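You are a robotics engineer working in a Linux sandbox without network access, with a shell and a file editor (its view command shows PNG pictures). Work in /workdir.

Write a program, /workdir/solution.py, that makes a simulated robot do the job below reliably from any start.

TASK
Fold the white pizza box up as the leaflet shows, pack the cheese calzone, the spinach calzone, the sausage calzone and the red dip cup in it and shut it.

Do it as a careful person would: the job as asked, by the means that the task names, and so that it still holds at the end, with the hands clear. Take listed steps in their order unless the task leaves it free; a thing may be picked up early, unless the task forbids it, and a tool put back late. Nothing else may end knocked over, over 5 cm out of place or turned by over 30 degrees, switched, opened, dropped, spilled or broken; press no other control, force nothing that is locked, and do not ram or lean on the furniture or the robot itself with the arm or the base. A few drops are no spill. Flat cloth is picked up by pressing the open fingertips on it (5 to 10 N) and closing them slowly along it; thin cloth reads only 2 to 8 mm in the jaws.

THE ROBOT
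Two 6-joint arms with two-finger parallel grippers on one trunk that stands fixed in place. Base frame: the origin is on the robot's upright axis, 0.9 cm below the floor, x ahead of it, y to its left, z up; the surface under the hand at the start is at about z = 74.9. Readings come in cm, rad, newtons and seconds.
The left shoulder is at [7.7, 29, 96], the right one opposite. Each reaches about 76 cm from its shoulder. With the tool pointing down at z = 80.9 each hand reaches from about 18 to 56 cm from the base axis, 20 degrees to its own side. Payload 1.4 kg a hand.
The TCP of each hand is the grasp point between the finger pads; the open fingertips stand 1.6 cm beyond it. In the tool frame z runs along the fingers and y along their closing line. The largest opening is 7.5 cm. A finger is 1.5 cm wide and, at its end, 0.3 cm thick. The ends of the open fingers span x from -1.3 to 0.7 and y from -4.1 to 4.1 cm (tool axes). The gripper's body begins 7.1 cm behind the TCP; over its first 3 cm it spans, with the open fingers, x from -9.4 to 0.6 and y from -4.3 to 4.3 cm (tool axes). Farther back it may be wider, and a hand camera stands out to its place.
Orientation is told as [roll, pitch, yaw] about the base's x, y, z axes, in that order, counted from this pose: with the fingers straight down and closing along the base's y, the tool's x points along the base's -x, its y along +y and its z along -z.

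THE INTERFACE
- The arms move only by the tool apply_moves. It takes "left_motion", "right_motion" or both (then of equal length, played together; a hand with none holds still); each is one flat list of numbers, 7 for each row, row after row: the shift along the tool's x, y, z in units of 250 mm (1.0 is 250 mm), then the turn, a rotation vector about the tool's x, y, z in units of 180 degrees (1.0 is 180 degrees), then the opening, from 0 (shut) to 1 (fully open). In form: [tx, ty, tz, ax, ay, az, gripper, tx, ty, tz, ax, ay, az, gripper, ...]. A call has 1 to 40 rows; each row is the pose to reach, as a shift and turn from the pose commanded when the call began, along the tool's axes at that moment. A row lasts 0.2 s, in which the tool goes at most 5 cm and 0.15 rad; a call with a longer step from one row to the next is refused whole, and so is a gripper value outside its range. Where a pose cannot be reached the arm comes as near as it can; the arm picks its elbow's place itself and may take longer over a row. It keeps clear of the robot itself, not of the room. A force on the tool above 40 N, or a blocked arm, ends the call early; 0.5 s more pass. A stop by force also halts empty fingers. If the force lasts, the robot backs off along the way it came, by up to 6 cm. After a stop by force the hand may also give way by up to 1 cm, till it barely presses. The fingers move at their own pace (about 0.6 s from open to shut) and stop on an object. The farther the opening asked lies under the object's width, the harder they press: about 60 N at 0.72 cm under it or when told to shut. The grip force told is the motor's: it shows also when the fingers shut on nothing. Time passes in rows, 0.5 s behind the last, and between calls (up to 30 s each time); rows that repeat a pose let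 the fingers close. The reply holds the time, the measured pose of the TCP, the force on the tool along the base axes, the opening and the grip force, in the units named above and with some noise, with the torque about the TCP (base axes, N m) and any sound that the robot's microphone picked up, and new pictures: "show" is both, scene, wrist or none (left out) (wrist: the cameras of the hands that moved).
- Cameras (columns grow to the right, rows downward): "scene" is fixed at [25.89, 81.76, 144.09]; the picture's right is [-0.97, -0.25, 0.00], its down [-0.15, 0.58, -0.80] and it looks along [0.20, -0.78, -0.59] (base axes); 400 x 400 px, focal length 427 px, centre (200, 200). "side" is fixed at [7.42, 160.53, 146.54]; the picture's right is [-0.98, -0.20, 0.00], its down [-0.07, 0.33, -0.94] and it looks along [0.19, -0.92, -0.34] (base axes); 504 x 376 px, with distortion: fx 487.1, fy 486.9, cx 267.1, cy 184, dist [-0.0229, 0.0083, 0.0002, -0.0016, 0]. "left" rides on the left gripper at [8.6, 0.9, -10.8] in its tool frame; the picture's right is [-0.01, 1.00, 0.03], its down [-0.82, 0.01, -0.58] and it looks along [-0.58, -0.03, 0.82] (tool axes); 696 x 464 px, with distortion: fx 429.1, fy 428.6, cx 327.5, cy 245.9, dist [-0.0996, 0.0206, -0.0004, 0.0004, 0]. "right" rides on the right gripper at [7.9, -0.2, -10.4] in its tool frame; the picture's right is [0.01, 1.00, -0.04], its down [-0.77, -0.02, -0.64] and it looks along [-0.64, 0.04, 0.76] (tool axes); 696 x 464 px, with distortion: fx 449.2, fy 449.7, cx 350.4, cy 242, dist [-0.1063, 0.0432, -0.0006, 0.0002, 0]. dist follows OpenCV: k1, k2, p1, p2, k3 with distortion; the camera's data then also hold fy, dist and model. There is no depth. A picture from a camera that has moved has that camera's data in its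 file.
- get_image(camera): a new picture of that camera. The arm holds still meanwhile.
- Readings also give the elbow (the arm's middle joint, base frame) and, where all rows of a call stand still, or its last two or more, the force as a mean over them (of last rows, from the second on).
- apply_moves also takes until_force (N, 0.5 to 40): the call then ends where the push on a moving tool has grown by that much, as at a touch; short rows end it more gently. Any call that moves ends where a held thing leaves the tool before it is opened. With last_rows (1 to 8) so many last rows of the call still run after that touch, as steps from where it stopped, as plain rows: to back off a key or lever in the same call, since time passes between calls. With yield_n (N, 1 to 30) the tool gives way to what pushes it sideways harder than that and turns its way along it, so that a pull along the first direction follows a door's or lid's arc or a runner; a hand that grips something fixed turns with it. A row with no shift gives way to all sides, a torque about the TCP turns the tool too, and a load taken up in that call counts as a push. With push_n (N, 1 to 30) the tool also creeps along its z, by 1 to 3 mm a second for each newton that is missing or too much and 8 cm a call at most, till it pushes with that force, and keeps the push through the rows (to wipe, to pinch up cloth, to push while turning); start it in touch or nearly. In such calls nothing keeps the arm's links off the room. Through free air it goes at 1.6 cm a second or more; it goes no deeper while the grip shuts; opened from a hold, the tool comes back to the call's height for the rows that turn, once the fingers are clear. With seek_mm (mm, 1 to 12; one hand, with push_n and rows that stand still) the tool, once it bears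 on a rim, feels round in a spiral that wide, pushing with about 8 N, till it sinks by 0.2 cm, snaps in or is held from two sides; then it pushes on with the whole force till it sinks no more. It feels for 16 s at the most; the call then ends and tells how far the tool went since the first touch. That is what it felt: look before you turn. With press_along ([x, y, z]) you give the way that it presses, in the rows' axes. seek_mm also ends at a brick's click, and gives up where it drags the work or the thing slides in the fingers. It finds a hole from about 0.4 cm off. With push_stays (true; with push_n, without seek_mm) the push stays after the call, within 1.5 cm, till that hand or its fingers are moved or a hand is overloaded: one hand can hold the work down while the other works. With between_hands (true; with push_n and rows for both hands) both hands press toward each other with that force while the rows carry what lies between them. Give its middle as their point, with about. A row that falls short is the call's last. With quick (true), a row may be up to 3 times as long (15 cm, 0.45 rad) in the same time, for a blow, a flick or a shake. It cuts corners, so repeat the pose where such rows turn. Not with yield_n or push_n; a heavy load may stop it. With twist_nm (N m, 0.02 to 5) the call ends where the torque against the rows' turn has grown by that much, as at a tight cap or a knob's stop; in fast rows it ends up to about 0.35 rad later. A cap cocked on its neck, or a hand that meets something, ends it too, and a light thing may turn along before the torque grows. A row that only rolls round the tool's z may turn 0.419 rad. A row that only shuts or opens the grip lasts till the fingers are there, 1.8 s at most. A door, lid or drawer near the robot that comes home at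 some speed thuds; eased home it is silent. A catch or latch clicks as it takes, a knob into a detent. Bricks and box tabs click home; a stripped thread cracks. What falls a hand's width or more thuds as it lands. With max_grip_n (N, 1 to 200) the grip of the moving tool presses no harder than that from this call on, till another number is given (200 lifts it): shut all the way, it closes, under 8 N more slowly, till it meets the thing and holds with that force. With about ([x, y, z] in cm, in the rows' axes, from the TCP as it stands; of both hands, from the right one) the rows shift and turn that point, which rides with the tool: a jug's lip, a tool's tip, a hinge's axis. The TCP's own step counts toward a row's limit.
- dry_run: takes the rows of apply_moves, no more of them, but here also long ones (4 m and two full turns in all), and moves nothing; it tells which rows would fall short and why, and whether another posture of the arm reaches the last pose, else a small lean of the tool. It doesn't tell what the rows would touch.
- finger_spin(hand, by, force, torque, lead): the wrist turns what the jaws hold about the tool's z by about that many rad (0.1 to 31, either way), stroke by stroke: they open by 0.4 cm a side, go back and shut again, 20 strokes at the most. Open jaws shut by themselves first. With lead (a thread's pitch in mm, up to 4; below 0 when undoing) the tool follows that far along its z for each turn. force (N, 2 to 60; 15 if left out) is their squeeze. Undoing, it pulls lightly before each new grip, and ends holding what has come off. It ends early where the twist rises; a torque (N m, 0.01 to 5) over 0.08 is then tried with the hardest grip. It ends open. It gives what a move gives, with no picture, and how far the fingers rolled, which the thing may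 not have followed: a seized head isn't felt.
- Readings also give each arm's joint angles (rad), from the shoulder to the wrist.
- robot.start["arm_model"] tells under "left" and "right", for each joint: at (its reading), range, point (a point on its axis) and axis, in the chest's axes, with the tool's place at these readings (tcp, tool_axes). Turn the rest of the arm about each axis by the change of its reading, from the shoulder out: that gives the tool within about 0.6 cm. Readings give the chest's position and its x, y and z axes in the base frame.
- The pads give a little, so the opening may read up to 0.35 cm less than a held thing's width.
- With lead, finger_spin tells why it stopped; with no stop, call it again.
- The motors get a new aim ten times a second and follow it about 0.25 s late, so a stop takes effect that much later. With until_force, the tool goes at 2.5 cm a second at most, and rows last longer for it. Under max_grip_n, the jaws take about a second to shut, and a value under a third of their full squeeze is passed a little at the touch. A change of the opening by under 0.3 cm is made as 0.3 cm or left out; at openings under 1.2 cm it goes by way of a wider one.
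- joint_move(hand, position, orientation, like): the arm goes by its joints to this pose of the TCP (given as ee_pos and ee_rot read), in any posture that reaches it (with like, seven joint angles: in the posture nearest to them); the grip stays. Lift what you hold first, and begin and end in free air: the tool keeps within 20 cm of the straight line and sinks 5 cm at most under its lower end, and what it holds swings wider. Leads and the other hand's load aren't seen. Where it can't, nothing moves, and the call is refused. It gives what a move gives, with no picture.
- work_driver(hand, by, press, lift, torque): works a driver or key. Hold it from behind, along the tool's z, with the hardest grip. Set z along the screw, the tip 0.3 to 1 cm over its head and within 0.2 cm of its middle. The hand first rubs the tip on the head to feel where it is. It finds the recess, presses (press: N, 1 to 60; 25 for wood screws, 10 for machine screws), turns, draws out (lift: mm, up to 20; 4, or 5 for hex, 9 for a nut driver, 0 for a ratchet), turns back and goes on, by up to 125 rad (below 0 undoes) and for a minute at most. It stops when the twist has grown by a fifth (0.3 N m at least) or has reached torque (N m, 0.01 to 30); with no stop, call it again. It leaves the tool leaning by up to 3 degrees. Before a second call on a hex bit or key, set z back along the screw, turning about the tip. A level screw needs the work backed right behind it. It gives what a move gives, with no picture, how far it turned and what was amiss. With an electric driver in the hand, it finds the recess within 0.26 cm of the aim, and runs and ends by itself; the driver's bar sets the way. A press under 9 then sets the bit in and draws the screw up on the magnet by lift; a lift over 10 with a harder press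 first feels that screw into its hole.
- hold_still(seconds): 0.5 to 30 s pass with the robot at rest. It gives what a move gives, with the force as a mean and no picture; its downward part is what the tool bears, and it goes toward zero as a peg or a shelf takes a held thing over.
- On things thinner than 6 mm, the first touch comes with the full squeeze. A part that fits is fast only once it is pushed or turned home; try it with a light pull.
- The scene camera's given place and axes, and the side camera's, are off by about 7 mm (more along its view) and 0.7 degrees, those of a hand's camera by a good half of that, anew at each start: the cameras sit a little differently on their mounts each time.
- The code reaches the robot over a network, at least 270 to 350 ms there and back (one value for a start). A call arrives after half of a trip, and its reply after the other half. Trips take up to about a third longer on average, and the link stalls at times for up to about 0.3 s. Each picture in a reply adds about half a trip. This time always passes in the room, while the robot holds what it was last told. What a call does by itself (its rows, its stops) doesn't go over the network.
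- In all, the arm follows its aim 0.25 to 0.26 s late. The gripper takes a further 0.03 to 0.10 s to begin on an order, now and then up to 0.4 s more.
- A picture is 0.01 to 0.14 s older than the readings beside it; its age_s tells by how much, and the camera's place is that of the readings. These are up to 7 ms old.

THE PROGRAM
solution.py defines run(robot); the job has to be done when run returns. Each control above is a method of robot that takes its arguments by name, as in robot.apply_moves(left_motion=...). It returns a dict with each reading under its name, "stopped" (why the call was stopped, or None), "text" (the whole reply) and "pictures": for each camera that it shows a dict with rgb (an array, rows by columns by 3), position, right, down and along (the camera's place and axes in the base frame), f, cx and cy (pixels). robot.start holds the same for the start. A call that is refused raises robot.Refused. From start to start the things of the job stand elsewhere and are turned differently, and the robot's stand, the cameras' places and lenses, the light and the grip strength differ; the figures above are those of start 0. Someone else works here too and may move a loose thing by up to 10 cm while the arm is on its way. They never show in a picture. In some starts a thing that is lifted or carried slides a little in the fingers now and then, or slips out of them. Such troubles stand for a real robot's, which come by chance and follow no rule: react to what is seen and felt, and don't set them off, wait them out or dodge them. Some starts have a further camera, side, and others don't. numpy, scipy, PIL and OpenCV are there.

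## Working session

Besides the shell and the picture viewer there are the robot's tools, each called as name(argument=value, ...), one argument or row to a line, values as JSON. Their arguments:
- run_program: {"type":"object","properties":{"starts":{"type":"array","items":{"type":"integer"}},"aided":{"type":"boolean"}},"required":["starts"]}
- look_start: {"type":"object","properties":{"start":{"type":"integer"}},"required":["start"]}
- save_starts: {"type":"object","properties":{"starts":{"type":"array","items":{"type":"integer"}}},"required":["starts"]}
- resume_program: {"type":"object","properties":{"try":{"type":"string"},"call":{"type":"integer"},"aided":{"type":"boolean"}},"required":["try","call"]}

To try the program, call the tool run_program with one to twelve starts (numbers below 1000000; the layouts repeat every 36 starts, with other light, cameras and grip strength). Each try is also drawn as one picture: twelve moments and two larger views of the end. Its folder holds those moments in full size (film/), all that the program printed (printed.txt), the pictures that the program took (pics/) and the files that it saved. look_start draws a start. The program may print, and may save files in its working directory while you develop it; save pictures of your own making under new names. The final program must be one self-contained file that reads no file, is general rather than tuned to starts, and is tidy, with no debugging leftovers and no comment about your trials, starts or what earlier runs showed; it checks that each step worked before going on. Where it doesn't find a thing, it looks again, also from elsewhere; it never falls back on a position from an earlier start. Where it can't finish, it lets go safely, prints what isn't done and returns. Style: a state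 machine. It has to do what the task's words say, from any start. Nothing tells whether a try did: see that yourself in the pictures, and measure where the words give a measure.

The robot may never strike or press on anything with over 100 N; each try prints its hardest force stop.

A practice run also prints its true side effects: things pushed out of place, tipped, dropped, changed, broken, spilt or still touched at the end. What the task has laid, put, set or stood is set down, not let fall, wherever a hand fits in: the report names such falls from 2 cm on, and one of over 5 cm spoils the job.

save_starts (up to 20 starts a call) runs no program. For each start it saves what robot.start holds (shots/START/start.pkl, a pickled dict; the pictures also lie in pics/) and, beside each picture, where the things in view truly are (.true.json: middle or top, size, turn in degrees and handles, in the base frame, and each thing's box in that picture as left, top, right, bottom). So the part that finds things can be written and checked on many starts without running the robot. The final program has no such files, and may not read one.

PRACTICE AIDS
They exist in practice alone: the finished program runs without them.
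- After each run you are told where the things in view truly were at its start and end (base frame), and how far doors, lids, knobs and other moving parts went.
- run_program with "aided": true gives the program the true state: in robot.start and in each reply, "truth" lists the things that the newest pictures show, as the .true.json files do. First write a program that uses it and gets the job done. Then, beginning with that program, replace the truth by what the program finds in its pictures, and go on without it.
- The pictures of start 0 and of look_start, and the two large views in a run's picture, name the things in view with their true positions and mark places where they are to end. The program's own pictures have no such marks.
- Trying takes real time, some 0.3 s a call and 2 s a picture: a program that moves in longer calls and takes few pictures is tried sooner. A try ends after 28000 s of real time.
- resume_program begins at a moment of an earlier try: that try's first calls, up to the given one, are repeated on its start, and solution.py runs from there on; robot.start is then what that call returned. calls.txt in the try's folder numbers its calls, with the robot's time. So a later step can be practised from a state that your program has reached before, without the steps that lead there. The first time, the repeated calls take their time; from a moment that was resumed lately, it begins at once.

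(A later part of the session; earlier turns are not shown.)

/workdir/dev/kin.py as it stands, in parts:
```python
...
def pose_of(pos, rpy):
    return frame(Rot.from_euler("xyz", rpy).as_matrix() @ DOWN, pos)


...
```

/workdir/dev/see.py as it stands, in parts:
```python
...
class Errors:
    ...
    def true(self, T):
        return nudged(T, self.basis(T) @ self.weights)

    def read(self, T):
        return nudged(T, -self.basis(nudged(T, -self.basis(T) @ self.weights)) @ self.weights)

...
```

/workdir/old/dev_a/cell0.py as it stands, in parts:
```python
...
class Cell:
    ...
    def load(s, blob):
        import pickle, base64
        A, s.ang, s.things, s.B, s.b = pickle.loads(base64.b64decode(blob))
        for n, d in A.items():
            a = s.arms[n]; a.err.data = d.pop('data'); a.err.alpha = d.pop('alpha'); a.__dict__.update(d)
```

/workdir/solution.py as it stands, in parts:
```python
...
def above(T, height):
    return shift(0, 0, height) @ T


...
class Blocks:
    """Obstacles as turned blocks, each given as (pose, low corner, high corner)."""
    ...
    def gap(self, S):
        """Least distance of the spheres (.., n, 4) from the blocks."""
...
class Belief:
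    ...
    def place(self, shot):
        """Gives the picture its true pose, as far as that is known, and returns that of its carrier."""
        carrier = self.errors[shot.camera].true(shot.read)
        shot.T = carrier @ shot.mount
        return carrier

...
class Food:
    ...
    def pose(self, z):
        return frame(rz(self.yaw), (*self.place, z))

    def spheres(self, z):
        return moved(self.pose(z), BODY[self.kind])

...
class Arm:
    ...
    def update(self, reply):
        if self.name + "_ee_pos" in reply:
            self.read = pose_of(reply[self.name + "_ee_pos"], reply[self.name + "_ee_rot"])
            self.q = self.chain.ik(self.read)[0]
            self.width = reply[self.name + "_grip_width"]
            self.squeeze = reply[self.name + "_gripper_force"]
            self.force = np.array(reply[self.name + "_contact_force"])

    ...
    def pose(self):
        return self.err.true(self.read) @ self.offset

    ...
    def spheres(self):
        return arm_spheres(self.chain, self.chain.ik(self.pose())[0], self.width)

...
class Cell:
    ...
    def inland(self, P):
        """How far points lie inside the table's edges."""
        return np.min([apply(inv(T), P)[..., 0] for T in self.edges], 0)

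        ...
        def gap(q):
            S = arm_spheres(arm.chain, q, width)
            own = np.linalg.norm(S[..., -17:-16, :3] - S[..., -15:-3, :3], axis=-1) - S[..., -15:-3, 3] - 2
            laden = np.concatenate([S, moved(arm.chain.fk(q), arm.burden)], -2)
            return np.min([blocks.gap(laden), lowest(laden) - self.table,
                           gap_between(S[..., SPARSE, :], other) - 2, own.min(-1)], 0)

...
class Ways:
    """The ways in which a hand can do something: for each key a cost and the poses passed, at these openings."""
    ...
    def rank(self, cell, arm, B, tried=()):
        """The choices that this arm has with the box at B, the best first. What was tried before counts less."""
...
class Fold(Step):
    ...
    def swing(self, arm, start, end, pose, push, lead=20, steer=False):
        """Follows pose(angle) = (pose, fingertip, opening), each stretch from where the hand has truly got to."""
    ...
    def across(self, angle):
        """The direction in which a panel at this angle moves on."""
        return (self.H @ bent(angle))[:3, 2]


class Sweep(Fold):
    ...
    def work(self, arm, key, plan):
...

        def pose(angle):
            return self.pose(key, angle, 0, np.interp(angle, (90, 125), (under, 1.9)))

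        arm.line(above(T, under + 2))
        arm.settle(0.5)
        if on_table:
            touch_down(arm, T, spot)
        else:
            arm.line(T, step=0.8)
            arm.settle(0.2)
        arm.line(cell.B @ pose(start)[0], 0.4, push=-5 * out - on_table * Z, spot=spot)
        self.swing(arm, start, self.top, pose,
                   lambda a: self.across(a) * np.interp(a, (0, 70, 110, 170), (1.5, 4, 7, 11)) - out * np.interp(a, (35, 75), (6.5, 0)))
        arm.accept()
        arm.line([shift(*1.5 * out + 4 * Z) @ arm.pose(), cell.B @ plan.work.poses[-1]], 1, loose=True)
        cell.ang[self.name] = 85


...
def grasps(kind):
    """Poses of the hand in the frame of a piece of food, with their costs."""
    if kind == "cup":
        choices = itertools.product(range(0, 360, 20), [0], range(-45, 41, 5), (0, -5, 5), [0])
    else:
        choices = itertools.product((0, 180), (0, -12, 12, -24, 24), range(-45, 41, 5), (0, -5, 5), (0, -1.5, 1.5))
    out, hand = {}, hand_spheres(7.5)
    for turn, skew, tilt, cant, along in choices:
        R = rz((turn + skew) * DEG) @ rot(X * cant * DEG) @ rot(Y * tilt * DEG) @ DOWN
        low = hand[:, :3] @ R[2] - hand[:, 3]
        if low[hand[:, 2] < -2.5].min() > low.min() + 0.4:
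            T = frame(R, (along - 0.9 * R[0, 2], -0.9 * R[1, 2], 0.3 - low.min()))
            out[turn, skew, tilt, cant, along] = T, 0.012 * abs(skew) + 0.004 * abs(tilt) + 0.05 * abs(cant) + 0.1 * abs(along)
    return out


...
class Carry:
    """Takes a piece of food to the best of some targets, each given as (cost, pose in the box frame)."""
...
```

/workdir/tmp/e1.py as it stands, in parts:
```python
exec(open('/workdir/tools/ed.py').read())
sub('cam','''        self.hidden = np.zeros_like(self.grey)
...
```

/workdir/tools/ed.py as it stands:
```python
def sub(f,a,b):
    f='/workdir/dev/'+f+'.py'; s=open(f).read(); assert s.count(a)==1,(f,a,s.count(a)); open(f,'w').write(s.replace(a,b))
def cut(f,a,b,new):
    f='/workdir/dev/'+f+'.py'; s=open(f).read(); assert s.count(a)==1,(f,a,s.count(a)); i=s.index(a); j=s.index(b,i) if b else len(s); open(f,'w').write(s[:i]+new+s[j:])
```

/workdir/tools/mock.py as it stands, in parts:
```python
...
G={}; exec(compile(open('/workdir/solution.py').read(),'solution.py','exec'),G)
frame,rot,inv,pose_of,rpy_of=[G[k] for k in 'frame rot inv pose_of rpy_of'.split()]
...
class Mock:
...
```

```bash
cd /workdir && python3 tools/lg.py 082_start9 183 188 cheese spinach sausage | cut -c1-190; echo;  python3 tools/lg.py 082_start9 616 623 sausage | cut -c1-190; echo; python3 tools/lg.py 082_start5 573 578 cheese spinach sausage| cut -c1-190; python3 tools/lg.py 082_start5 606 609 cheese spinach sausage| cut -c1-190; python3 tools/lg.py 082_start15 500 505 cheese spinach sausage| cut -c1-190
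```

```text
183 l line<pick 0.8,-28.0,0.5 F 1,-1,1 w7.51 g0 box 0.0,0.0 0  1.2,-27.7,0.9/105/0 6.4,-38.0,0.9/-177/0 -11.3,60.7,0.9/-160/0 
184 l line<touch_down 0.8,-27.9,-0.1 F 0,-1,4 w7.51 g0 box 0.0,0.0 0  1.2,-27.7,0.9/105/0 6.4,-38.0,0.9/-177/0 -11.3,60.7,0.9/-160/0 
185 l bear<touch_down 0.8,-27.9,-0.2 F 1,-1,6 w7.51 g0 box 0.0,0.0 0  1.2,-27.7,0.9/105/0 6.4,-38.0,0.9/-177/0 -11.3,60.7,0.9/-160/0 
186 l line<pick 1.3,-27.9,0.0 F -1,-1,-3 w7.51 g0 box 0.0,0.0 0  1.2,-27.7,0.9/105/0 6.4,-38.0,0.9/-177/0 -11.3,60.7,0.9/-160/0 
187 l jaws<pick 1.1,-28.0,0.3 F -1,-1,-1 w4.9 g3 box 0.0,0.0 0  1.3,-27.7,0.9/105/0 6.4,-38.0,0.9/-177/0 -11.3,60.7,0.9/-160/0 
188 l line<pick 1.0,-28.0,8.2 F 0,0,0 w2.0 g0 box 0.0,0.0 0  1.0,-27.7,0.9/105/0 6.4,-38.0,0.9/-177/0 -11.3,60.7,0.9/-160/0 stopped in row 10 (left hand): the held thing left the tool; the c

616 r settle<pick -7.9,61.4,0.6 F -0,-0,2 w7.51 g0 box 0.0,0.0 -0  -7.5,61.5,0.9/-160/0 
617 r settle<pick -7.6,61.3,0.4 F -1,0,2 w7.51 g0 box 0.0,0.0 -0  -7.5,61.5,0.9/-160/0 
618 r line<touch_down -7.6,61.3,-0.4 F 1,1,3 w7.51 g0 box 0.0,0.0 -0  -7.5,61.5,0.9/-160/0 
619 r bear<touch_down -7.6,61.3,-0.4 F -2,2,9 w7.48 g0 box 0.0,0.0 -0  -7.5,61.5,0.9/-160/0 
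620 r line<pick -7.5,61.2,-0.2 F 0,0,-1 w7.51 g0 box 0.0,0.0 -0  -7.5,61.5,0.9/-160/0 
621 r jaws<pick -7.4,61.1,-0.1 F -2,2,0 w4.9 g2 box 0.0,0.0 -0  -7.4,61.4,0.9/-160/0 
622 r line<pick -7.5,61.1,7.9 F -1,1,-3 w4.9 g3 box 0.0,0.0 -0  -7.5,61.3,8.9/-160/0 
623 r go<put -3.8,27.7,7.6 F -0,0,0 w2.61 g0 box 0.0,0.0 -0  -6.7,34.3,5.6/-116/0 stopped in row 12 (right hand): the held thing left the tool; the comm

573 l line<pick 18.5,-27.5,0.6 F 0,0,2 w7.48 g0 box 0.0,0.0 -0  -4.9,2.8,1.2/87/0 4.9,-3.0,1.2/-77/0 19.4,-27.5,0.9/169/0 
574 l line<touch_down 18.5,-27.5,0.3 F -2,1,7 w7.48 g0 box 0.0,0.0 -0  -4.9,2.8,1.2/87/0 4.9,-3.0,1.2/-77/0 19.4,-27.5,0.9/169/0 
575 l bear<touch_down 18.4,-27.5,0.2 F -2,1,7 w7.48 g0 box 0.0,0.0 -0  -4.9,2.8,1.2/87/0 4.9,-3.0,1.2/-77/0 19.4,-27.5,0.9/169/0 
576 l line<pick 18.7,-27.4,0.4 F -3,-1,-3 w7.48 g0 box 0.0,0.0 -0  -4.9,2.8,1.2/87/0 4.9,-3.0,1.2/-77/0 19.4,-27.5,0.9/169/0 
577 l jaws<pick 19.1,-27.2,1.2 F -3,1,1 w4.22 g3 box 0.0,0.0 -0  -4.9,2.8,1.2/87/0 4.9,-3.0,1.2/-77/0 20.4,-28.1,0.9/141/1 
578 l line<pick 18.8,-27.2,3.4 F 0,1,-1 w1.94 g0 box 0.0,0.0 -0  -4.9,2.8,1.2/87/0 4.9,-3.0,1.2/-77/0 20.4,-28.1,0.9/141/0 stopped in row 4 (left hand): the held thing left the tool; the com
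606 l line<touch_down 19.2,-27.0,0.3 F -0,0,6 w7.48 g0 box 0.0,0.0 -0  -4.9,2.8,1.2/87/0 4.9,-3.0,1.2/-77/0 20.4,-28.1,0.9/141/0 
607 l bear<touch_down 19.2,-27.0,0.3 F 1,-0,6 w7.48 g0 box 0.0,0.0 -0  -4.9,2.8,1.2/87/0 4.9,-3.0,1.2/-77/0 20.4,-28.1,0.9/141/0 
608 l line<pick 19.6,-26.8,0.6 F 1,-0,-2 w7.51 g0 box 0.0,0.0 -0  -4.9,2.8,1.2/87/0 4.9,-3.0,1.2/-77/0 20.4,-28.1,0.9/141/0 
609 l jaws<pick 19.5,-27.0,1.5 F -1,-0,2 w2.38 g1 box 0.0,0.0 -0  -4.9,2.8,1.2/87/0 4.9,-3.0,1.2/-77/0 21.1,-27.9,0.9/133/1 stopped in row 7 (left hand): the held thing left the tool; the co
500 r line<pick -4.5,49.2,0.4 F -1,-0,3 w7.45 g0 box 0.0,0.0 -0  5.0,-3.5,1.1/-94/0 -4.9,49.3,0.8/-2/0 3.6,6.1,1.1/0/0 
501 r settle<pick -5.0,49.2,0.7 F 4,-0,2 w7.45 g0 box 0.0,0.0 -0  5.0,-3.5,1.1/-94/0 -4.9,49.3,0.8/-2/0 3.6,6.1,1.1/0/0 
502 r line<touch_down -5.0,49.3,0.1 F 5,-1,7 w7.45 g0 box 0.0,0.0 -0  5.0,-3.5,1.1/-94/0 -4.9,49.3,0.8/-2/0 3.6,6.1,1.1/0/0 
503 r bear<touch_down -4.9,49.3,0.1 F 3,0,8 w7.45 g0 box 0.0,0.0 -0  5.0,-3.5,1.1/-94/0 -4.9,49.3,0.8/-2/0 3.6,6.1,1.1/0/0 
504 r line<pick -5.3,49.2,1.0 F -0,1,-4 w7.45 g0 box 0.0,0.0 -0  5.0,-3.5,1.1/-94/0 -4.9,49.3,0.8/-2/0 3.6,6.1,1.1/0/0 
505 r jaws<pick -6.4,49.4,2.2 F -1,1,-1 w0.0 g9 box 0.0,0.0 -0  5.0,-3.5,1.1/-94/0 -5.1,48.8,0.8/-2/0 3.6,6.1,1.1/0/0 
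```

```bash
cd /workdir && cat > tmp/f1.py <<'E'
import json,glob,numpy as np
for n in range(36):
    T={}
    for f in glob.glob(f'/workdir/shots/{n}/pics/*.true.json'):
        d=json.load(open(f)); d=d if isinstance(d,list) else d.get('things',d)
        for t in d: T[t['name']]=t
    out=[]
    for k,t in T.items():
        if 'calzone' in k or 'dip cup' in k:
            p=np.array(t['centre'][:2]); s=min(((6,30),(6,-30)),key=lambda s:np.linalg.norm(p-s)); r=p-s; d=np.linalg.norm(r)
            a=(t['yaw']-np.degrees(np.arctan2(r[1],r[0]))+90)%180-90
            if d>52 or d<24: out.append(f"{k[:3]}({p[0]:.0f},{p[1]:.0f}) d{d:.0f} a{a:.0f}")
    print(n,len([k for k in T if 'calzone' in k or 'dip cup' in k]),*out,sep=' ')
E
python3 tmp/f1.py; cat dev/solid.py; sed -n 1,200p dev/kin.py | grep -n "def \|class " 
```

```text
0 4 che(63,34) d57 a10 spi(60,-46) d56 a-27 red(25,-42) d23 a70
1 4 che(60,-38) d54 a-27 spi(69,30) d63 a45
2 4 spi(61,38) d56 a-38 sau(68,-35) d62 a-20 red(71,-43) d66 a-56
3 4 che(54,-54) d54 a-0 spi(76,29) d70 a-3 red(25,-39) d21 a-87
4 4 spi(75,-23) d69 a39
5 4 sau(25,44) d23 a-47
6 4 spi(45,-64) d52 a-65
7 4 sau(58,-32) d52 a54
8 4 che(24,37) d19 a73 sau(61,16) d57 a-34
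9 4 che(29,37) d24 a85
10 4 sau(75,35) d69 a-84 red(58,-23) d53 a35
11 4 che(57,-20) d52 a47
12 4 sau(70,27) d64 a24
13 4 che(25,34) d19 a64 spi(64,-51) d61 a20 sau(58,43) d53 a75
14 4 sau(61,-30) d55 a70
15 4
16 4
17 4 che(26,33) d20 a57 sau(66,-33) d60 a-52
18 4 red(29,-30) d23 a-16
19 4 spi(66,48) d62 a-88 sau(65,-42) d60 a55 red(67,-30) d61 a-57
20 4 che(69,52) d66 a9 spi(56,-12) d54 a-35 red(62,-35) d56 a-67
21 4 che(72,36) d66 a69 red(57,-48) d54 a-60
22 4 sau(56,53) d54 a-68
23 4 che(64,-38) d59 a48 sau(70,36) d64 a84
24 4 sau(58,-43) d54 a-84
25 4 spi(58,44) d54 a-9 sau(65,-43) d60 a-87
26 4 sau(74,-36) d68 a-5
27 4 che(74,38) d69 a42
28 4 che(66,-24) d60 a87 sau(22,43) d21 a85
29 4 spi(67,27) d61 a-23 sau(58,-41) d53 a13
30 4 spi(74,46) d70 a-85 red(57,-12) d54 a28
31 4 che(26,36) d21 a83 spi(65,-23) d60 a-86 red(63,-50) d60 a48
32 4 che(74,16) d70 a-89 red(26,-40) d22 a20
33 4 che(72,28) d66 a-63 spi(57,50) d55 a-38 sau(21,-38) d17 a83
34 4 spi(64,32) d58 a80
35 4 spi(71,42) d66 a-59
def _finger():
    """Spheres (x, y outward from the pad, z, radius) that fill one finger."""
    S = []
    for z, back, thick in ((1.3, -0.4, 0.3), (0.8, -0.8, 0.34), (0.1, -1.3, 0.45), (-0.8, -2.2, 0.65), (-1.9, -3.3, 0.9),
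                           (-3.2, -4.9, 1.3), (-4.6, -7.5, 1.7), (-6.0, -9.4, 2.2)):
        r = thick / 2
        S += [(x, r, z, r) for x in np.linspace(0.7 - r, back + r, int((0.7 - back) / (1.4 * thick)) + 2)]
    return np.array(S)


FINGER = _finger()
PALM = np.array([(-4.4, 0, z, 3.0) for z in (-11.0, -13.5, -16.0, -18.5)]
                + [(x, y, -8.1, 1.2) for x in (-8.3, -5.7, -3.1, -0.5) for y in (-3.3, -1.1, 1.1, 3.3)]
                + [(x, 0, -12.3, 0.7) for x in (0.0, 2.0, 4.0, 6.0)] + [(8.8, 0, -11.6, 2.0), (-8.3, 0, -10, 1.5)])
HAND = np.vstack([FINGER, FINGER * (1, -1, 1, 1), PALM])
SPREAD = np.outer(np.repeat([0.5, -0.5, 0], [len(FINGER), len(FINGER), len(PALM)]), (0, 1, 0, 0))


def hand_spheres(width):
    """Spheres of the whole hand in the tool frame, the fingers first."""
    return HAND + np.multiply.outer(width, SPREAD)


def finger_spheres(width):
    return hand_spheres(width)[:2 * len(FINGER)]


def moved(T, S):
    """The spheres (.., n, 4) as poses (.., 4, 4) carry them."""
    centres = S[..., :3] @ np.swapaxes(T[..., :3, :3], -1, -2) + T[..., None, :3, 3]
    return np.concatenate([centres, S[..., 3:] + 0 * centres[..., :1]], -1)


def lowest(S):
    return (S[..., 2] - S[..., 3]).min(-1)


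def arm_spheres(chain, q, width):
    """Spheres (.., n, 4) of the hand, the upper arm, the forearm and the wrist, in the base frame."""
    P, A, T = chain.joints(q)
    shoulder, elbow, pitch, wrist = (P[..., k:k + 1, :] for k in range(1, 5))
    across, up = A[..., 1:2, :], -A[..., 4:5, :]
    knee = elbow + 0.057 * (pitch - elbow) - 0.231 * np.cross(across, pitch - elbow)
    t = np.linspace(0, 1, 7)[:, None]
    centres = np.concatenate([shoulder + t[1:] * (elbow - shoulder), knee + t * (pitch - knee),
                              wrist + 6.5 * up, pitch + 3.0 * up + 0.3 * (wrist - pitch)], -2)
    radii = np.r_[[4.5] * 5, 7.0, 5.5, [3.6] * 5, 4.0, 4.0, 3.3][:, None] + 0 * centres[..., :1]
    return np.concatenate([moved(T, hand_spheres(width)), np.concatenate([centres, radii], -1)], -2)


# Among an arm's spheres: all but the fingertips, and a thinned set that still marks its whole outline.
BULK = np.r_[HAND[:, 2] < -2.5, np.ones(15, bool)]
SPARSE = np.r_[0:2 * len(FINGER):13, 2 * len(FINGER):len(BULK)]


def gap_between(A, B):
    """Least distance of the spheres A (.., n, 4) from the spheres B (m, 4)."""
    d = (cdist(A[..., :3].reshape(-1, 3), B[:, :3]) - B[:, 3]).min(1)
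    return (d.reshape(A.shape[:-1]) - A[..., 3]).min(-1)


class Blocks:
    """Obstacles as turned blocks, each given as (pose, low corner, high corner)."""

    def __init__(self, blocks):
        self.R = np.array([T[:3, :3] for T, _, _ in blocks])
        self.middle = np.array([apply(T, np.add(a, b) / 2) for T, a, b in blocks])
        self.half = np.array([np.subtract(b, a) / 2 for _, a, b in blocks])

    def gap(self, S):
        """Least distance of the spheres (.., n, 4) from the blocks."""
        P, least = S[..., :3].reshape(-1, 3), np.inf
        for R, middle, half in zip(self.R, self.middle, self.half):
            d = np.abs((P - middle) @ R) - half
            out = np.maximum(d, 0)
            deep = np.minimum(np.maximum(np.maximum(d[:, 0], d[:, 1]), d[:, 2]), 0)
            least = np.minimum(least, np.sqrt(np.einsum("ij,ij->i", out, out)) + deep)
        return (least.reshape(S.shape[:-1]) - S[..., 3]).min(-1)


TRUNK = [(np.eye(4), (-8, -45, 79), (19.5, 45, 88.3)), (np.eye(4), (-8, -7, 0), (8, 7, 81)),
         (np.eye(4), (-3, -3, 80), (3, 3, 200))]
8:def unit(v):
13:def rot(v):
23:def spin(axis, angles):
31:def rotvec(R):
35:def rz(a):
39:def wrap(a):
43:def frame(R=None, p=(0, 0, 0)):
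51:def inv(T):
55:def apply(T, P):
59:def pose_of(pos, rpy):
63:def rpy_of(T):
67:def hinge(point, axis, angle):
72:def shift(*p):
76:def above(T, height):
80:def level(x, y, degrees, z=0.0):
84:def yaw_of(T):
88:def between(A, B, t):
92:def apart(A, B):
97:def cross(a, b):
101:def aim(place, along, camera, point=TIP):
109:class Chain:
118:    def __init__(self, name, model):
125:    def angles(self, reading):
128:    def reading(self, q):
131:    def joints(self, q):
150:    def fk(self, q):
153:    def jacobian(self, q):
157:    def ik(self, T):
```

```bash
cd /workdir && cat tools/mock.py; cat mockall; sed -n '/^class Chain/,$p' dev/kin.py
```

```text
"""Kinematic stand-in for smoke tests: python3 tools/mock.py START"""
import sys; sys.path.insert(0,'/workdir/tools')
from util import *
import os
os.chdir('/workdir/tmp')
G={}; exec(compile(open('/workdir/solution.py').read(),'solution.py','exec'),G)
frame,rot,inv,pose_of,rpy_of=[G[k] for k in 'frame rot inv pose_of rpy_of'.split()]
G['MOCK']=True; G['ECHO']=len(sys.argv)==2
import pickle,copy
TAB=pickle.load(open('/workdir/tools/tables.pkl','rb')) if os.path.exists('/workdir/tools/tables.pkl') else {}
def _find(W,*a,**k):
    b=W.robot.b
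    if not W.edges: W.box.B=frame(G['rz'](np.radians(b['yaw'])),b['centre'])
def _watch(W,shots=None):
    if not W.food and not any(len(a.burden) for a in W.arms.values()): W.food=[G['Food']('cup' if 'cup' in n else 'calzone',np.array(t['centre'][:2]),np.radians(t['yaw']),.3,1) for n,t in W.robot.food.items()]
def _inspect(W,shots,names):
    s=G['J'].step; n=type(s).__name__
    if len(shots)<2: G['R'].say('FAULT few views',len(shots),n,names)
    if names: W.ang.update(G['LATCHED'] if n in('Roll','Latch') else {'back':6} if n=='LiftLid' else G['SHUT'] if names[0]=='lid' else {names[0]:19 if n=='Pinch' else 87 if n=='Move' else .5*s.top+4})
    W.clicks+=n in('Roll','Latch')
C=G['Cell']; C.find_box=_find; C.study=lambda *a:True; C.inspect=_inspect; C.watch=_watch; C.food_missing=lambda W:False; G['tool_offset']=lambda s:np.eye(4); G['Map']=lambda *a:None
G['find_edges']=lambda m,p:TAB[LAY]
_s=G['Shot']; _s.hide=_s.hide_block=lambda *a:None
_a=G['Arm'].aims; G['Arm'].aims=lambda s,Q,push=(0,0,0),spot=None:_a(s,Q)
class Mock:
    class Refused(Exception): pass
    def __init__(s,i):
        if ':' in i:
            import glob; r,n=i.split(':'); s.start=dict([e for e in loadlog(glob.glob(f'/workdir/runs/{r}*')[0]) if e['n']==int(n)][-1]['out']); o=start(18); s.start['pictures']=o['pictures']; s.start['arm_model']=o['arm_model']
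        else: o=s.start=start(int(i)); s.start['truth']=list(truth(int(i)).values())
        s.T={h:pose_of(s.start[h+'_ee_pos'],s.start[h+'_ee_rot']) for h in('left','right')}; s.w={h:7.5 for h in s.T}
        s.M={}; s.held={h:0 for h in s.T}
        for h in s.T:
            p=s.start['pictures'][h]; s.M[h]=inv(pose_of(o[h+'_ee_pos'],o[h+'_ee_rot']))@frame(np.array([p['right'],p['down'],p['along']]).T,p['position'])
        s.ch={h:G['Chain'](h,s.start['arm_model'][h]) for h in s.T}; s.q={h:s.ch[h].ik(s.T[h])[0] for h in s.T}; s.cmd=dict(s.T); s.t=0
    def reply(s,cams=()):
        o=dict(stopped=None,text='',truth=s.start['truth'],pictures={},clock=s.t)
        for h,T in s.T.items():
            o.update({h+'_ee_pos':T[:3,3].tolist(),h+'_ee_rot':rpy_of(T).tolist(),h+'_grip_width':s.w[h],h+'_gripper_force':10.,h+'_contact_force':[0,0,0]})
        for c in cams:
            p=dict(s.start['pictures'][c])
            if c in s.T: C=s.T[c]@s.M[c]; p.update(position=C[:3,3],right=C[:3,0],down=C[:3,1],along=C[:3,2])
            o['pictures'][c]=p
        return o
    def apply_moves(s,show='none',**kw):
        hs=[h for h in s.T if h+'_motion' in kw]
        for h in hs:
            R=np.array(kw[h+'_motion']).reshape(-1,7); assert len(R)<=40 and 0<=R[:,6].min() and R[:,6].max()<=1, R[:,6]; last=np.eye(4)
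            for r in R:
                D=frame(rot(r[3:6]*np.pi),r[:3]*25); d,a=G['apart'](D,last); last=D
                if d>5.001 or a>.1501: raise s.Refused('step')
                q=s.ch[h].ik(s.cmd[h]@D)[0]; dead=G['Arm'].DEAD+.00055*np.abs(s.ch[h].jacobian(q)[2]); q=q+G['Arm'].SAG; s.q[h]=np.clip(s.q[h],q-dead,q+dead)
            s.cmd[h]=s.cmd[h]@D; s.T[h]=s.ch[h].fk(s.q[h]); s.w[h]=R[-1,6]*7.5
            if 'max_grip_n' in kw: s.held[h]={4:4.7,12:5.8,18:5.8,20:.9,6:1.0,200:0}.get(kw['max_grip_n'],.28)
            s.w[h]=max(s.w[h],s.held[h])
        s.t+=len(R)*.2+.9
        return s.reply(hs*(show in('wrist','both'))+['scene']*(show in('scene','both')))
    def joint_move(s,hand,position,orientation,like): s.cmd[hand]=pose_of(position,orientation); return s.reply()
    def get_image(s,camera): return s.reply([camera])
    def hold_still(s,seconds): return s.reply()
if __name__=='__main__':
    for i in sys.argv[1:]:
        LAY=int(i)%36; G['run'](Mock(i)); open(f'/workdir/tmp/mock{i}.txt','w').write('\n'.join(G['R'].lines)+'\n')
        if not G['ECHO']:
            L=G['R'].lines; print(i,L[-1],'moves',sum(' Move ' in l or ' Drag ' in l for l in L),'carries',sum(' Carry ' in l for l in L),*dict.fromkeys(l.split('] ',1)[1][:400] for l in L if 'FAULT' in l or 'ERROR' in l),flush=True)
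#!/bin/bash
export OMP_NUM_THREADS=1 OPENBLAS_NUM_THREADS=1
cd /workdir; python3 tools/mock.py $(seq 0 2 35) > tmp/m0.txt 2>&1 & python3 tools/mock.py $(seq 1 2 35) > tmp/m1.txt 2>&1; wait
class Chain:
    """Kinematics of one arm. Angles are kept as for the right arm; the left one's are mirrored."""

    UPPER, FORE, LINK = 26.4, np.array([24.5, 6.0]), 7.4
    WRIST = np.array([-4.4, 0.0, -16.63])
    FLANGE = np.array([[0.0, 0, 1], [0, 1, 0], [-1, 0, 0]])
    LIVE = [0, 1, 3, 4, 5, 6]
    ZERO = np.array([0, 0, 0, 0, np.pi / 2, 0])

    def __init__(self, name, model):
        s = -SIDE[name]
        self.sign = np.array([s, 1, 1, 1, s, s])
        self.base = np.array([6.0, 30.0 * SIDE[name], 96.0])
        ends = self.sign * (np.array(model["range"])[self.LIVE].T - self.ZERO)
        self.low, self.high = ends.min(0), ends.max(0)

    def angles(self, reading):
        return self.sign * (np.array(reading)[self.LIVE] - self.ZERO)

    def reading(self, q):
        return np.insert(q * self.sign + self.ZERO, 2, 0.0)

    def joints(self, q):
        """Points on the six axes, the axes, and the tool's pose, for joint angles (.., 6)."""
        q = np.moveaxis(q, -1, 0)
        A = spin(Z, q[0])
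        y = A[..., 1]
        shoulder = self.base + 2.0 * A[..., 0]
        elbow = shoulder + self.UPPER * (A @ spin(Y, q[1]))[..., 2]
        B = A @ spin(Y, q[1] + q[2] - np.pi / 2)
        pitch = elbow + B @ (self.FORE[0], 0, self.FORE[1])
        C = B @ spin(Y, q[3])
        wrist = pitch + self.LINK * C[..., 0]
        D = C @ spin(Z, -q[4])
        T = np.zeros(q.shape[1:] + (4, 4))
        T[..., :3, :3] = D @ spin(X, q[5]) @ self.FLANGE
        T[..., :3, 3] = wrist - T[..., :3, :3] @ self.WRIST
        T[..., 3, 3] = 1
        points = np.stack([self.base + 0 * y, shoulder, elbow, pitch, wrist, wrist], -2)
        return points, np.stack([A[..., 2], y, y, y, -C[..., 2], D[..., 0]], -2), T

    def fk(self, q):
        return self.joints(q)[2]

    def jacobian(self, q):
        P, A, T = self.joints(q)
        return np.vstack([np.cross(A, T[:3, 3] - P).T, A.T])

    def ik(self, T):
        """Joint angles for tool poses (.., 4, 4), and how far (rad) they stay inside their ranges."""
        R = T[..., :3, :3]
        x, y, z = np.moveaxis(T[..., :3, 3] + R @ self.WRIST - self.base, -1, 0)
        q0 = np.arctan2(y, x)
        M = R @ self.FLANGE.T
        c, s = np.cos(q0)[..., None], np.sin(q0)[..., None]
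        ahead, aside = c * M[..., 0, :] + s * M[..., 1, :], c * M[..., 1, :] - s * M[..., 0, :]
        phi = np.arctan2(-M[..., 2, 0], ahead[..., 0])
        r = np.hypot(x, y) - 2.0 - self.LINK * np.cos(phi)
        h = z + self.LINK * np.sin(phi)
        fore = np.hypot(*self.FORE)
        c = (r * r + h * h - self.UPPER ** 2 - fore ** 2) / (2 * self.UPPER * fore)
        bend = np.arccos(np.clip(c, -1, 1))
        q1 = np.arctan2(r, h) - np.arctan2(fore * np.sin(bend), self.UPPER + fore * np.cos(bend))
        q2 = bend + np.arctan2(self.FORE[1], self.FORE[0])
        q = np.stack([q0, q1, q2, wrap(phi - q1 - q2 + np.pi / 2), -np.arcsin(np.clip(aside[..., 0], -1, 1)),
                      np.arctan2(-aside[..., 2], aside[..., 1])], -1)
        straight = (self.UPPER + fore - np.hypot(r, h) - 0.15) / 8
        return q, np.minimum(np.minimum(q - self.low, self.high - q).min(-1), straight)
```

```bash
cd /workdir && cat > tmp/f2.py <<'E'
import pickle,glob,sys,numpy as np,re
for m in 'head kin'.split(): exec(open(f'/workdir/dev/{m}.py').read())
for d in sorted(glob.glob('/workdir/runs/0[678]*')):
    try: N=open(d+'/notes.txt').read()
    except: continue
    ms=list(re.finditer(r'\[(\d+)\] (\d+) Carry calzone (\[.*?\]) ([lr])\((.*?)\)',N))
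    ms=[m for m in ms if m[5].split(',')[1]!='0' or m[5].split(',')[4]!='0']
    if not ms: continue
    try: L=pickle.load(open(d+'/log.pkl','rb'))
    except: continue
    for m in ms:
        p=np.array([float(v) for v in m[3][1:-1].split()]); h='left' if m[4]=='l' else 'right'; out=[]
        for i,e in enumerate(L):
            if int(m[2])<e['n']<=int(m[1]) and e['tag'].startswith('jaws<pick'):
                for e2 in (L[i-1],e,L[min(i+1,len(L)-1)]):
                    o=e2['out']; c=[t for t in o['truth'] if 'calzone' in t['name']]
                    if not c: continue
                    t=min(c,key=lambda t:np.linalg.norm(t['centre'][:2]-p)); T=pose_of(o[h+'_ee_pos'],o[h+'_ee_rot'])
                    s=(np.degrees(np.arctan2(T[1,1],T[0,1]))-90-t['yaw']+90)%180-90
                    out.append(f"s{s:.0f} w{o[h+'_grip_width']} t{t['tilt']}")
        print(d[-11:],m[5],*out,sep=' | ')
E
python3 tmp/f2.py
```

```text
/075_start1 | 0,-12,-40,0,0,2 | s-11 w7.51 t0 | s-11 w4.84 t0 | s-11 w4.84 t0
/075_start1 | 0,-12,-45,0,1.5,3 | s-14 w7.51 t0 | s-21 w0.09 t0 | s-21 w0.09 t0
/075_start1 | 0,-12,-45,-5,0,3 | s-14 w7.51 t0 | s-13 w4.81 t1 | s-13 w4.81 t0
075_start11 | 0,24,20,0,0,0 | s22 w7.48 t0 | s14 w5.08 t3 | s3 w2.81 t0
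075_start15 | 0,-12,-40,0,0,2 | s-9 w7.51 t0 | s-10 w4.81 t1 | s-10 w4.81 t1
/075_start9 | 180,12,-45,0,1.5,2 | s11 w7.51 t0 | s-25 w2.17 t1 | s-26 w0.0 t1
/075_start9 | 180,0,-40,5,1.5,2 | s-39 w7.51 t0 | s-38 w0.0 t0 | s-38 w0.0 t0
082_start12 | 0,-12,-40,0,0,2 | s-12 w7.49 t0 | s-12 w4.72 t0 | s-12 w4.72 t1
082_start12 | 180,0,-45,-5,-1.5,9 | s1 w7.49 t0 | s1 w4.55 t0 | s1 w4.55 t1
082_start15 | 0,-12,-35,0,0,2 | s-10 w7.48 t0 | s-5 w4.83 t0 | s-5 w4.83 t0
082_start15 | 0,-12,-40,0,0,2 | s-8 w7.45 t0 | s-9 w0.0 t0 | s-9 w0.0 t0
082_start15 | 0,-24,-35,0,0,2 | s-24 w7.45 t0 | s-2 w4.62 t0 | s-3 w4.62 t21
082_start22 | 180,24,-30,0,-1.5,4 | s21 w7.5 t0 | s21 w4.37 t1 | s21 w4.38 t0
/082_start5 | 180,0,-30,0,1.5,2 | s-0 w7.45 t0 | s-1 w4.69 t0 | s-1 w4.69 t0
/082_start5 | 0,24,15,0,0,2 | s24 w7.51 t0 | s7 w4.96 t0 | s7 w4.96 t0
/082_start5 | 180,-24,25,0,-1.5,15 | s-25 w7.48 t0 | s3 w4.22 t1 | s3 w1.94 t0
/082_start5 | 180,0,10,-5,-1.5,2 | s1 w7.51 t0 | s9 w2.38 t1 | s11 w0.0 t1
/082_start9 | 0,12,0,0,0,4 | s12 w7.51 t0 | s9 w4.9 t0 | s7 w4.87 t4
```

```bash
cd /workdir && cat > /tmp/e4.py <<'E'
exec(open('/workdir/tools/ed.py').read())
sub('folds','''        def pose(angle):
            return self.pose(key, angle, 0, np.interp(angle, (90, 125), (under, 1.9)))
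''','''        def pose(angle):
            # The blank and the hand give under the push, so the finger has to go that much farther.
            return self.pose(key, angle, np.interp(angle, (35, 70), (0, -0.6)), np.interp(angle, (90, 125), (under, 1.9)))
''')
sub('folds','''        self.swing(arm, start, self.top, pose,
                   lambda a: self.across(a) * np.interp(a, (0, 70, 110, 170), (1.5, 4, 7, 11)) - out * np.interp(a, (35, 75), (6.5, 0)))
''','''        self.swing(arm, start, self.top, pose, lambda a: self.across(a) * np.interp(a, (0, 70, 110, 170), (1.5, 4, 6.5, 11))
                   - out * np.interp(a, (35, 70, 100, 130, 160), (6.5, 1.5, 3, 3, 0)))
''')
sub('pack','''        choices = itertools.product((0, 180), (0, -12, 12, -24, 24), range(-45, 41, 5), (0, -5, 5), (0, -1.5, 1.5))
''','''        choices = itertools.product((0, 180), (0, -7, 7, -14, 14), range(-45, 41, 5), (0, -5, 5), (0, -1.2, 1.2))
''')
sub('pack','''        if low[hand[:, 2] < -2.5].min() > low.min() + 0.4:''','''        if low[hand[:, 2] < -2.5].min() > low.min() + 0.4 and not (skew and along):''')
E
python3 /tmp/e4.py && ./mk x3 && cat > tools/mc.py <<'E'
"""exec this: job(n) gives a mocked Job after its survey; all names of solution.py are imported"""
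import sys; sys.argv=sys.argv[:1]+['a','b']; __name__='x'
exec(open('/workdir/tools/mock.py').read())
globals().update({k:v for k,v in G.items() if k not in('start','truth') and not k.startswith('__')})
def job(n):
    global LAY; LAY=n%36; G['STOP']='SIDES'; G['run'](Mock(str(n))); return G['J']
E
cat > tmp/f3.py <<'E'
exec(open('/workdir/tools/mc.py').read())
for n in range(36):
    c=job(n).cell; out=[]
    for f in c.food:
        t=grasps(f.kind); src=inv(c.B)@f.pose(c.table); d=copy.copy(c); d.food=[g for g in c.food if g is not f]
        W=Ways(t,lambda *k:t[k][1],lambda *k:[src@T for T in (t[k][0]@Carry.LOOK,t[k][0],above(t[k][0],8))],7.5,margin=.3)
        r=[p for a in c.arms.values() for p in W.rank(d,a,c.B) if not p.blockers]; b=max(r,key=lambda p:p.score,default=None)
        dist=min(np.linalg.norm(f.place-a.chain.base[:2]) for a in c.arms.values())
        if not b or b.score<.45: out.append(f"{f.kind[:2]}{f.place.round()}d{dist:.0f} in{c.inland(np.r_[f.place,0]):.0f} lf{Blocks([c.leaflet]).gap(f.spheres(c.table)):.0f} "+(f"{b.score:.2f}" if b else '--'))
    if out: print(n,*out,sep=' | ')
E
python3 tmp/f3.py
```

```text
1 | ca[69. 30.]d63 in18 lf6 0.41
2 | cu[ 71. -43.]d66 in36 lf18 0.23
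3 | ca[76. 29.]d70 in14 lf4 --
4 | ca[ 75. -23.]d69 in38 lf13 --
8 | ca[24. 37.]d19 in3 lf47 --
10 | ca[75. 35.]d69 in15 lf7 --
13 | ca[25. 34.]d19 in5 lf36 0.45 | ca[58. 43.]d53 in12 lf3 -0.47
19 | ca[66. 48.]d62 in9 lf16 --
20 | ca[69. 52.]d66 in12 lf12 0.40
21 | ca[72. 36.]d66 in13 lf14 --
23 | ca[70. 36.]d64 in14 lf13 --
25 | ca[ 65. -43.]d60 in32 lf34 --
26 | ca[ 74. -36.]d68 in43 lf15 --
27 | ca[74. 38.]d69 in18 lf16 --
28 | ca[ 66. -24.]d60 in37 lf14 -- | ca[22. 43.]d21 in8 lf32 --
30 | ca[74. 46.]d70 in16 lf7 --
31 | ca[ 65. -23.]d60 in40 lf7 --
32 | ca[74. 16.]d70 in21 lf20 --
33 | ca[72. 28.]d66 in16 lf10 -- | ca[ 21. -38.]d17 in10 lf35 --
34 | ca[64. 32.]d58 in14 lf14 0.06
35 | ca[71. 42.]d66 in26 lf19 --
```

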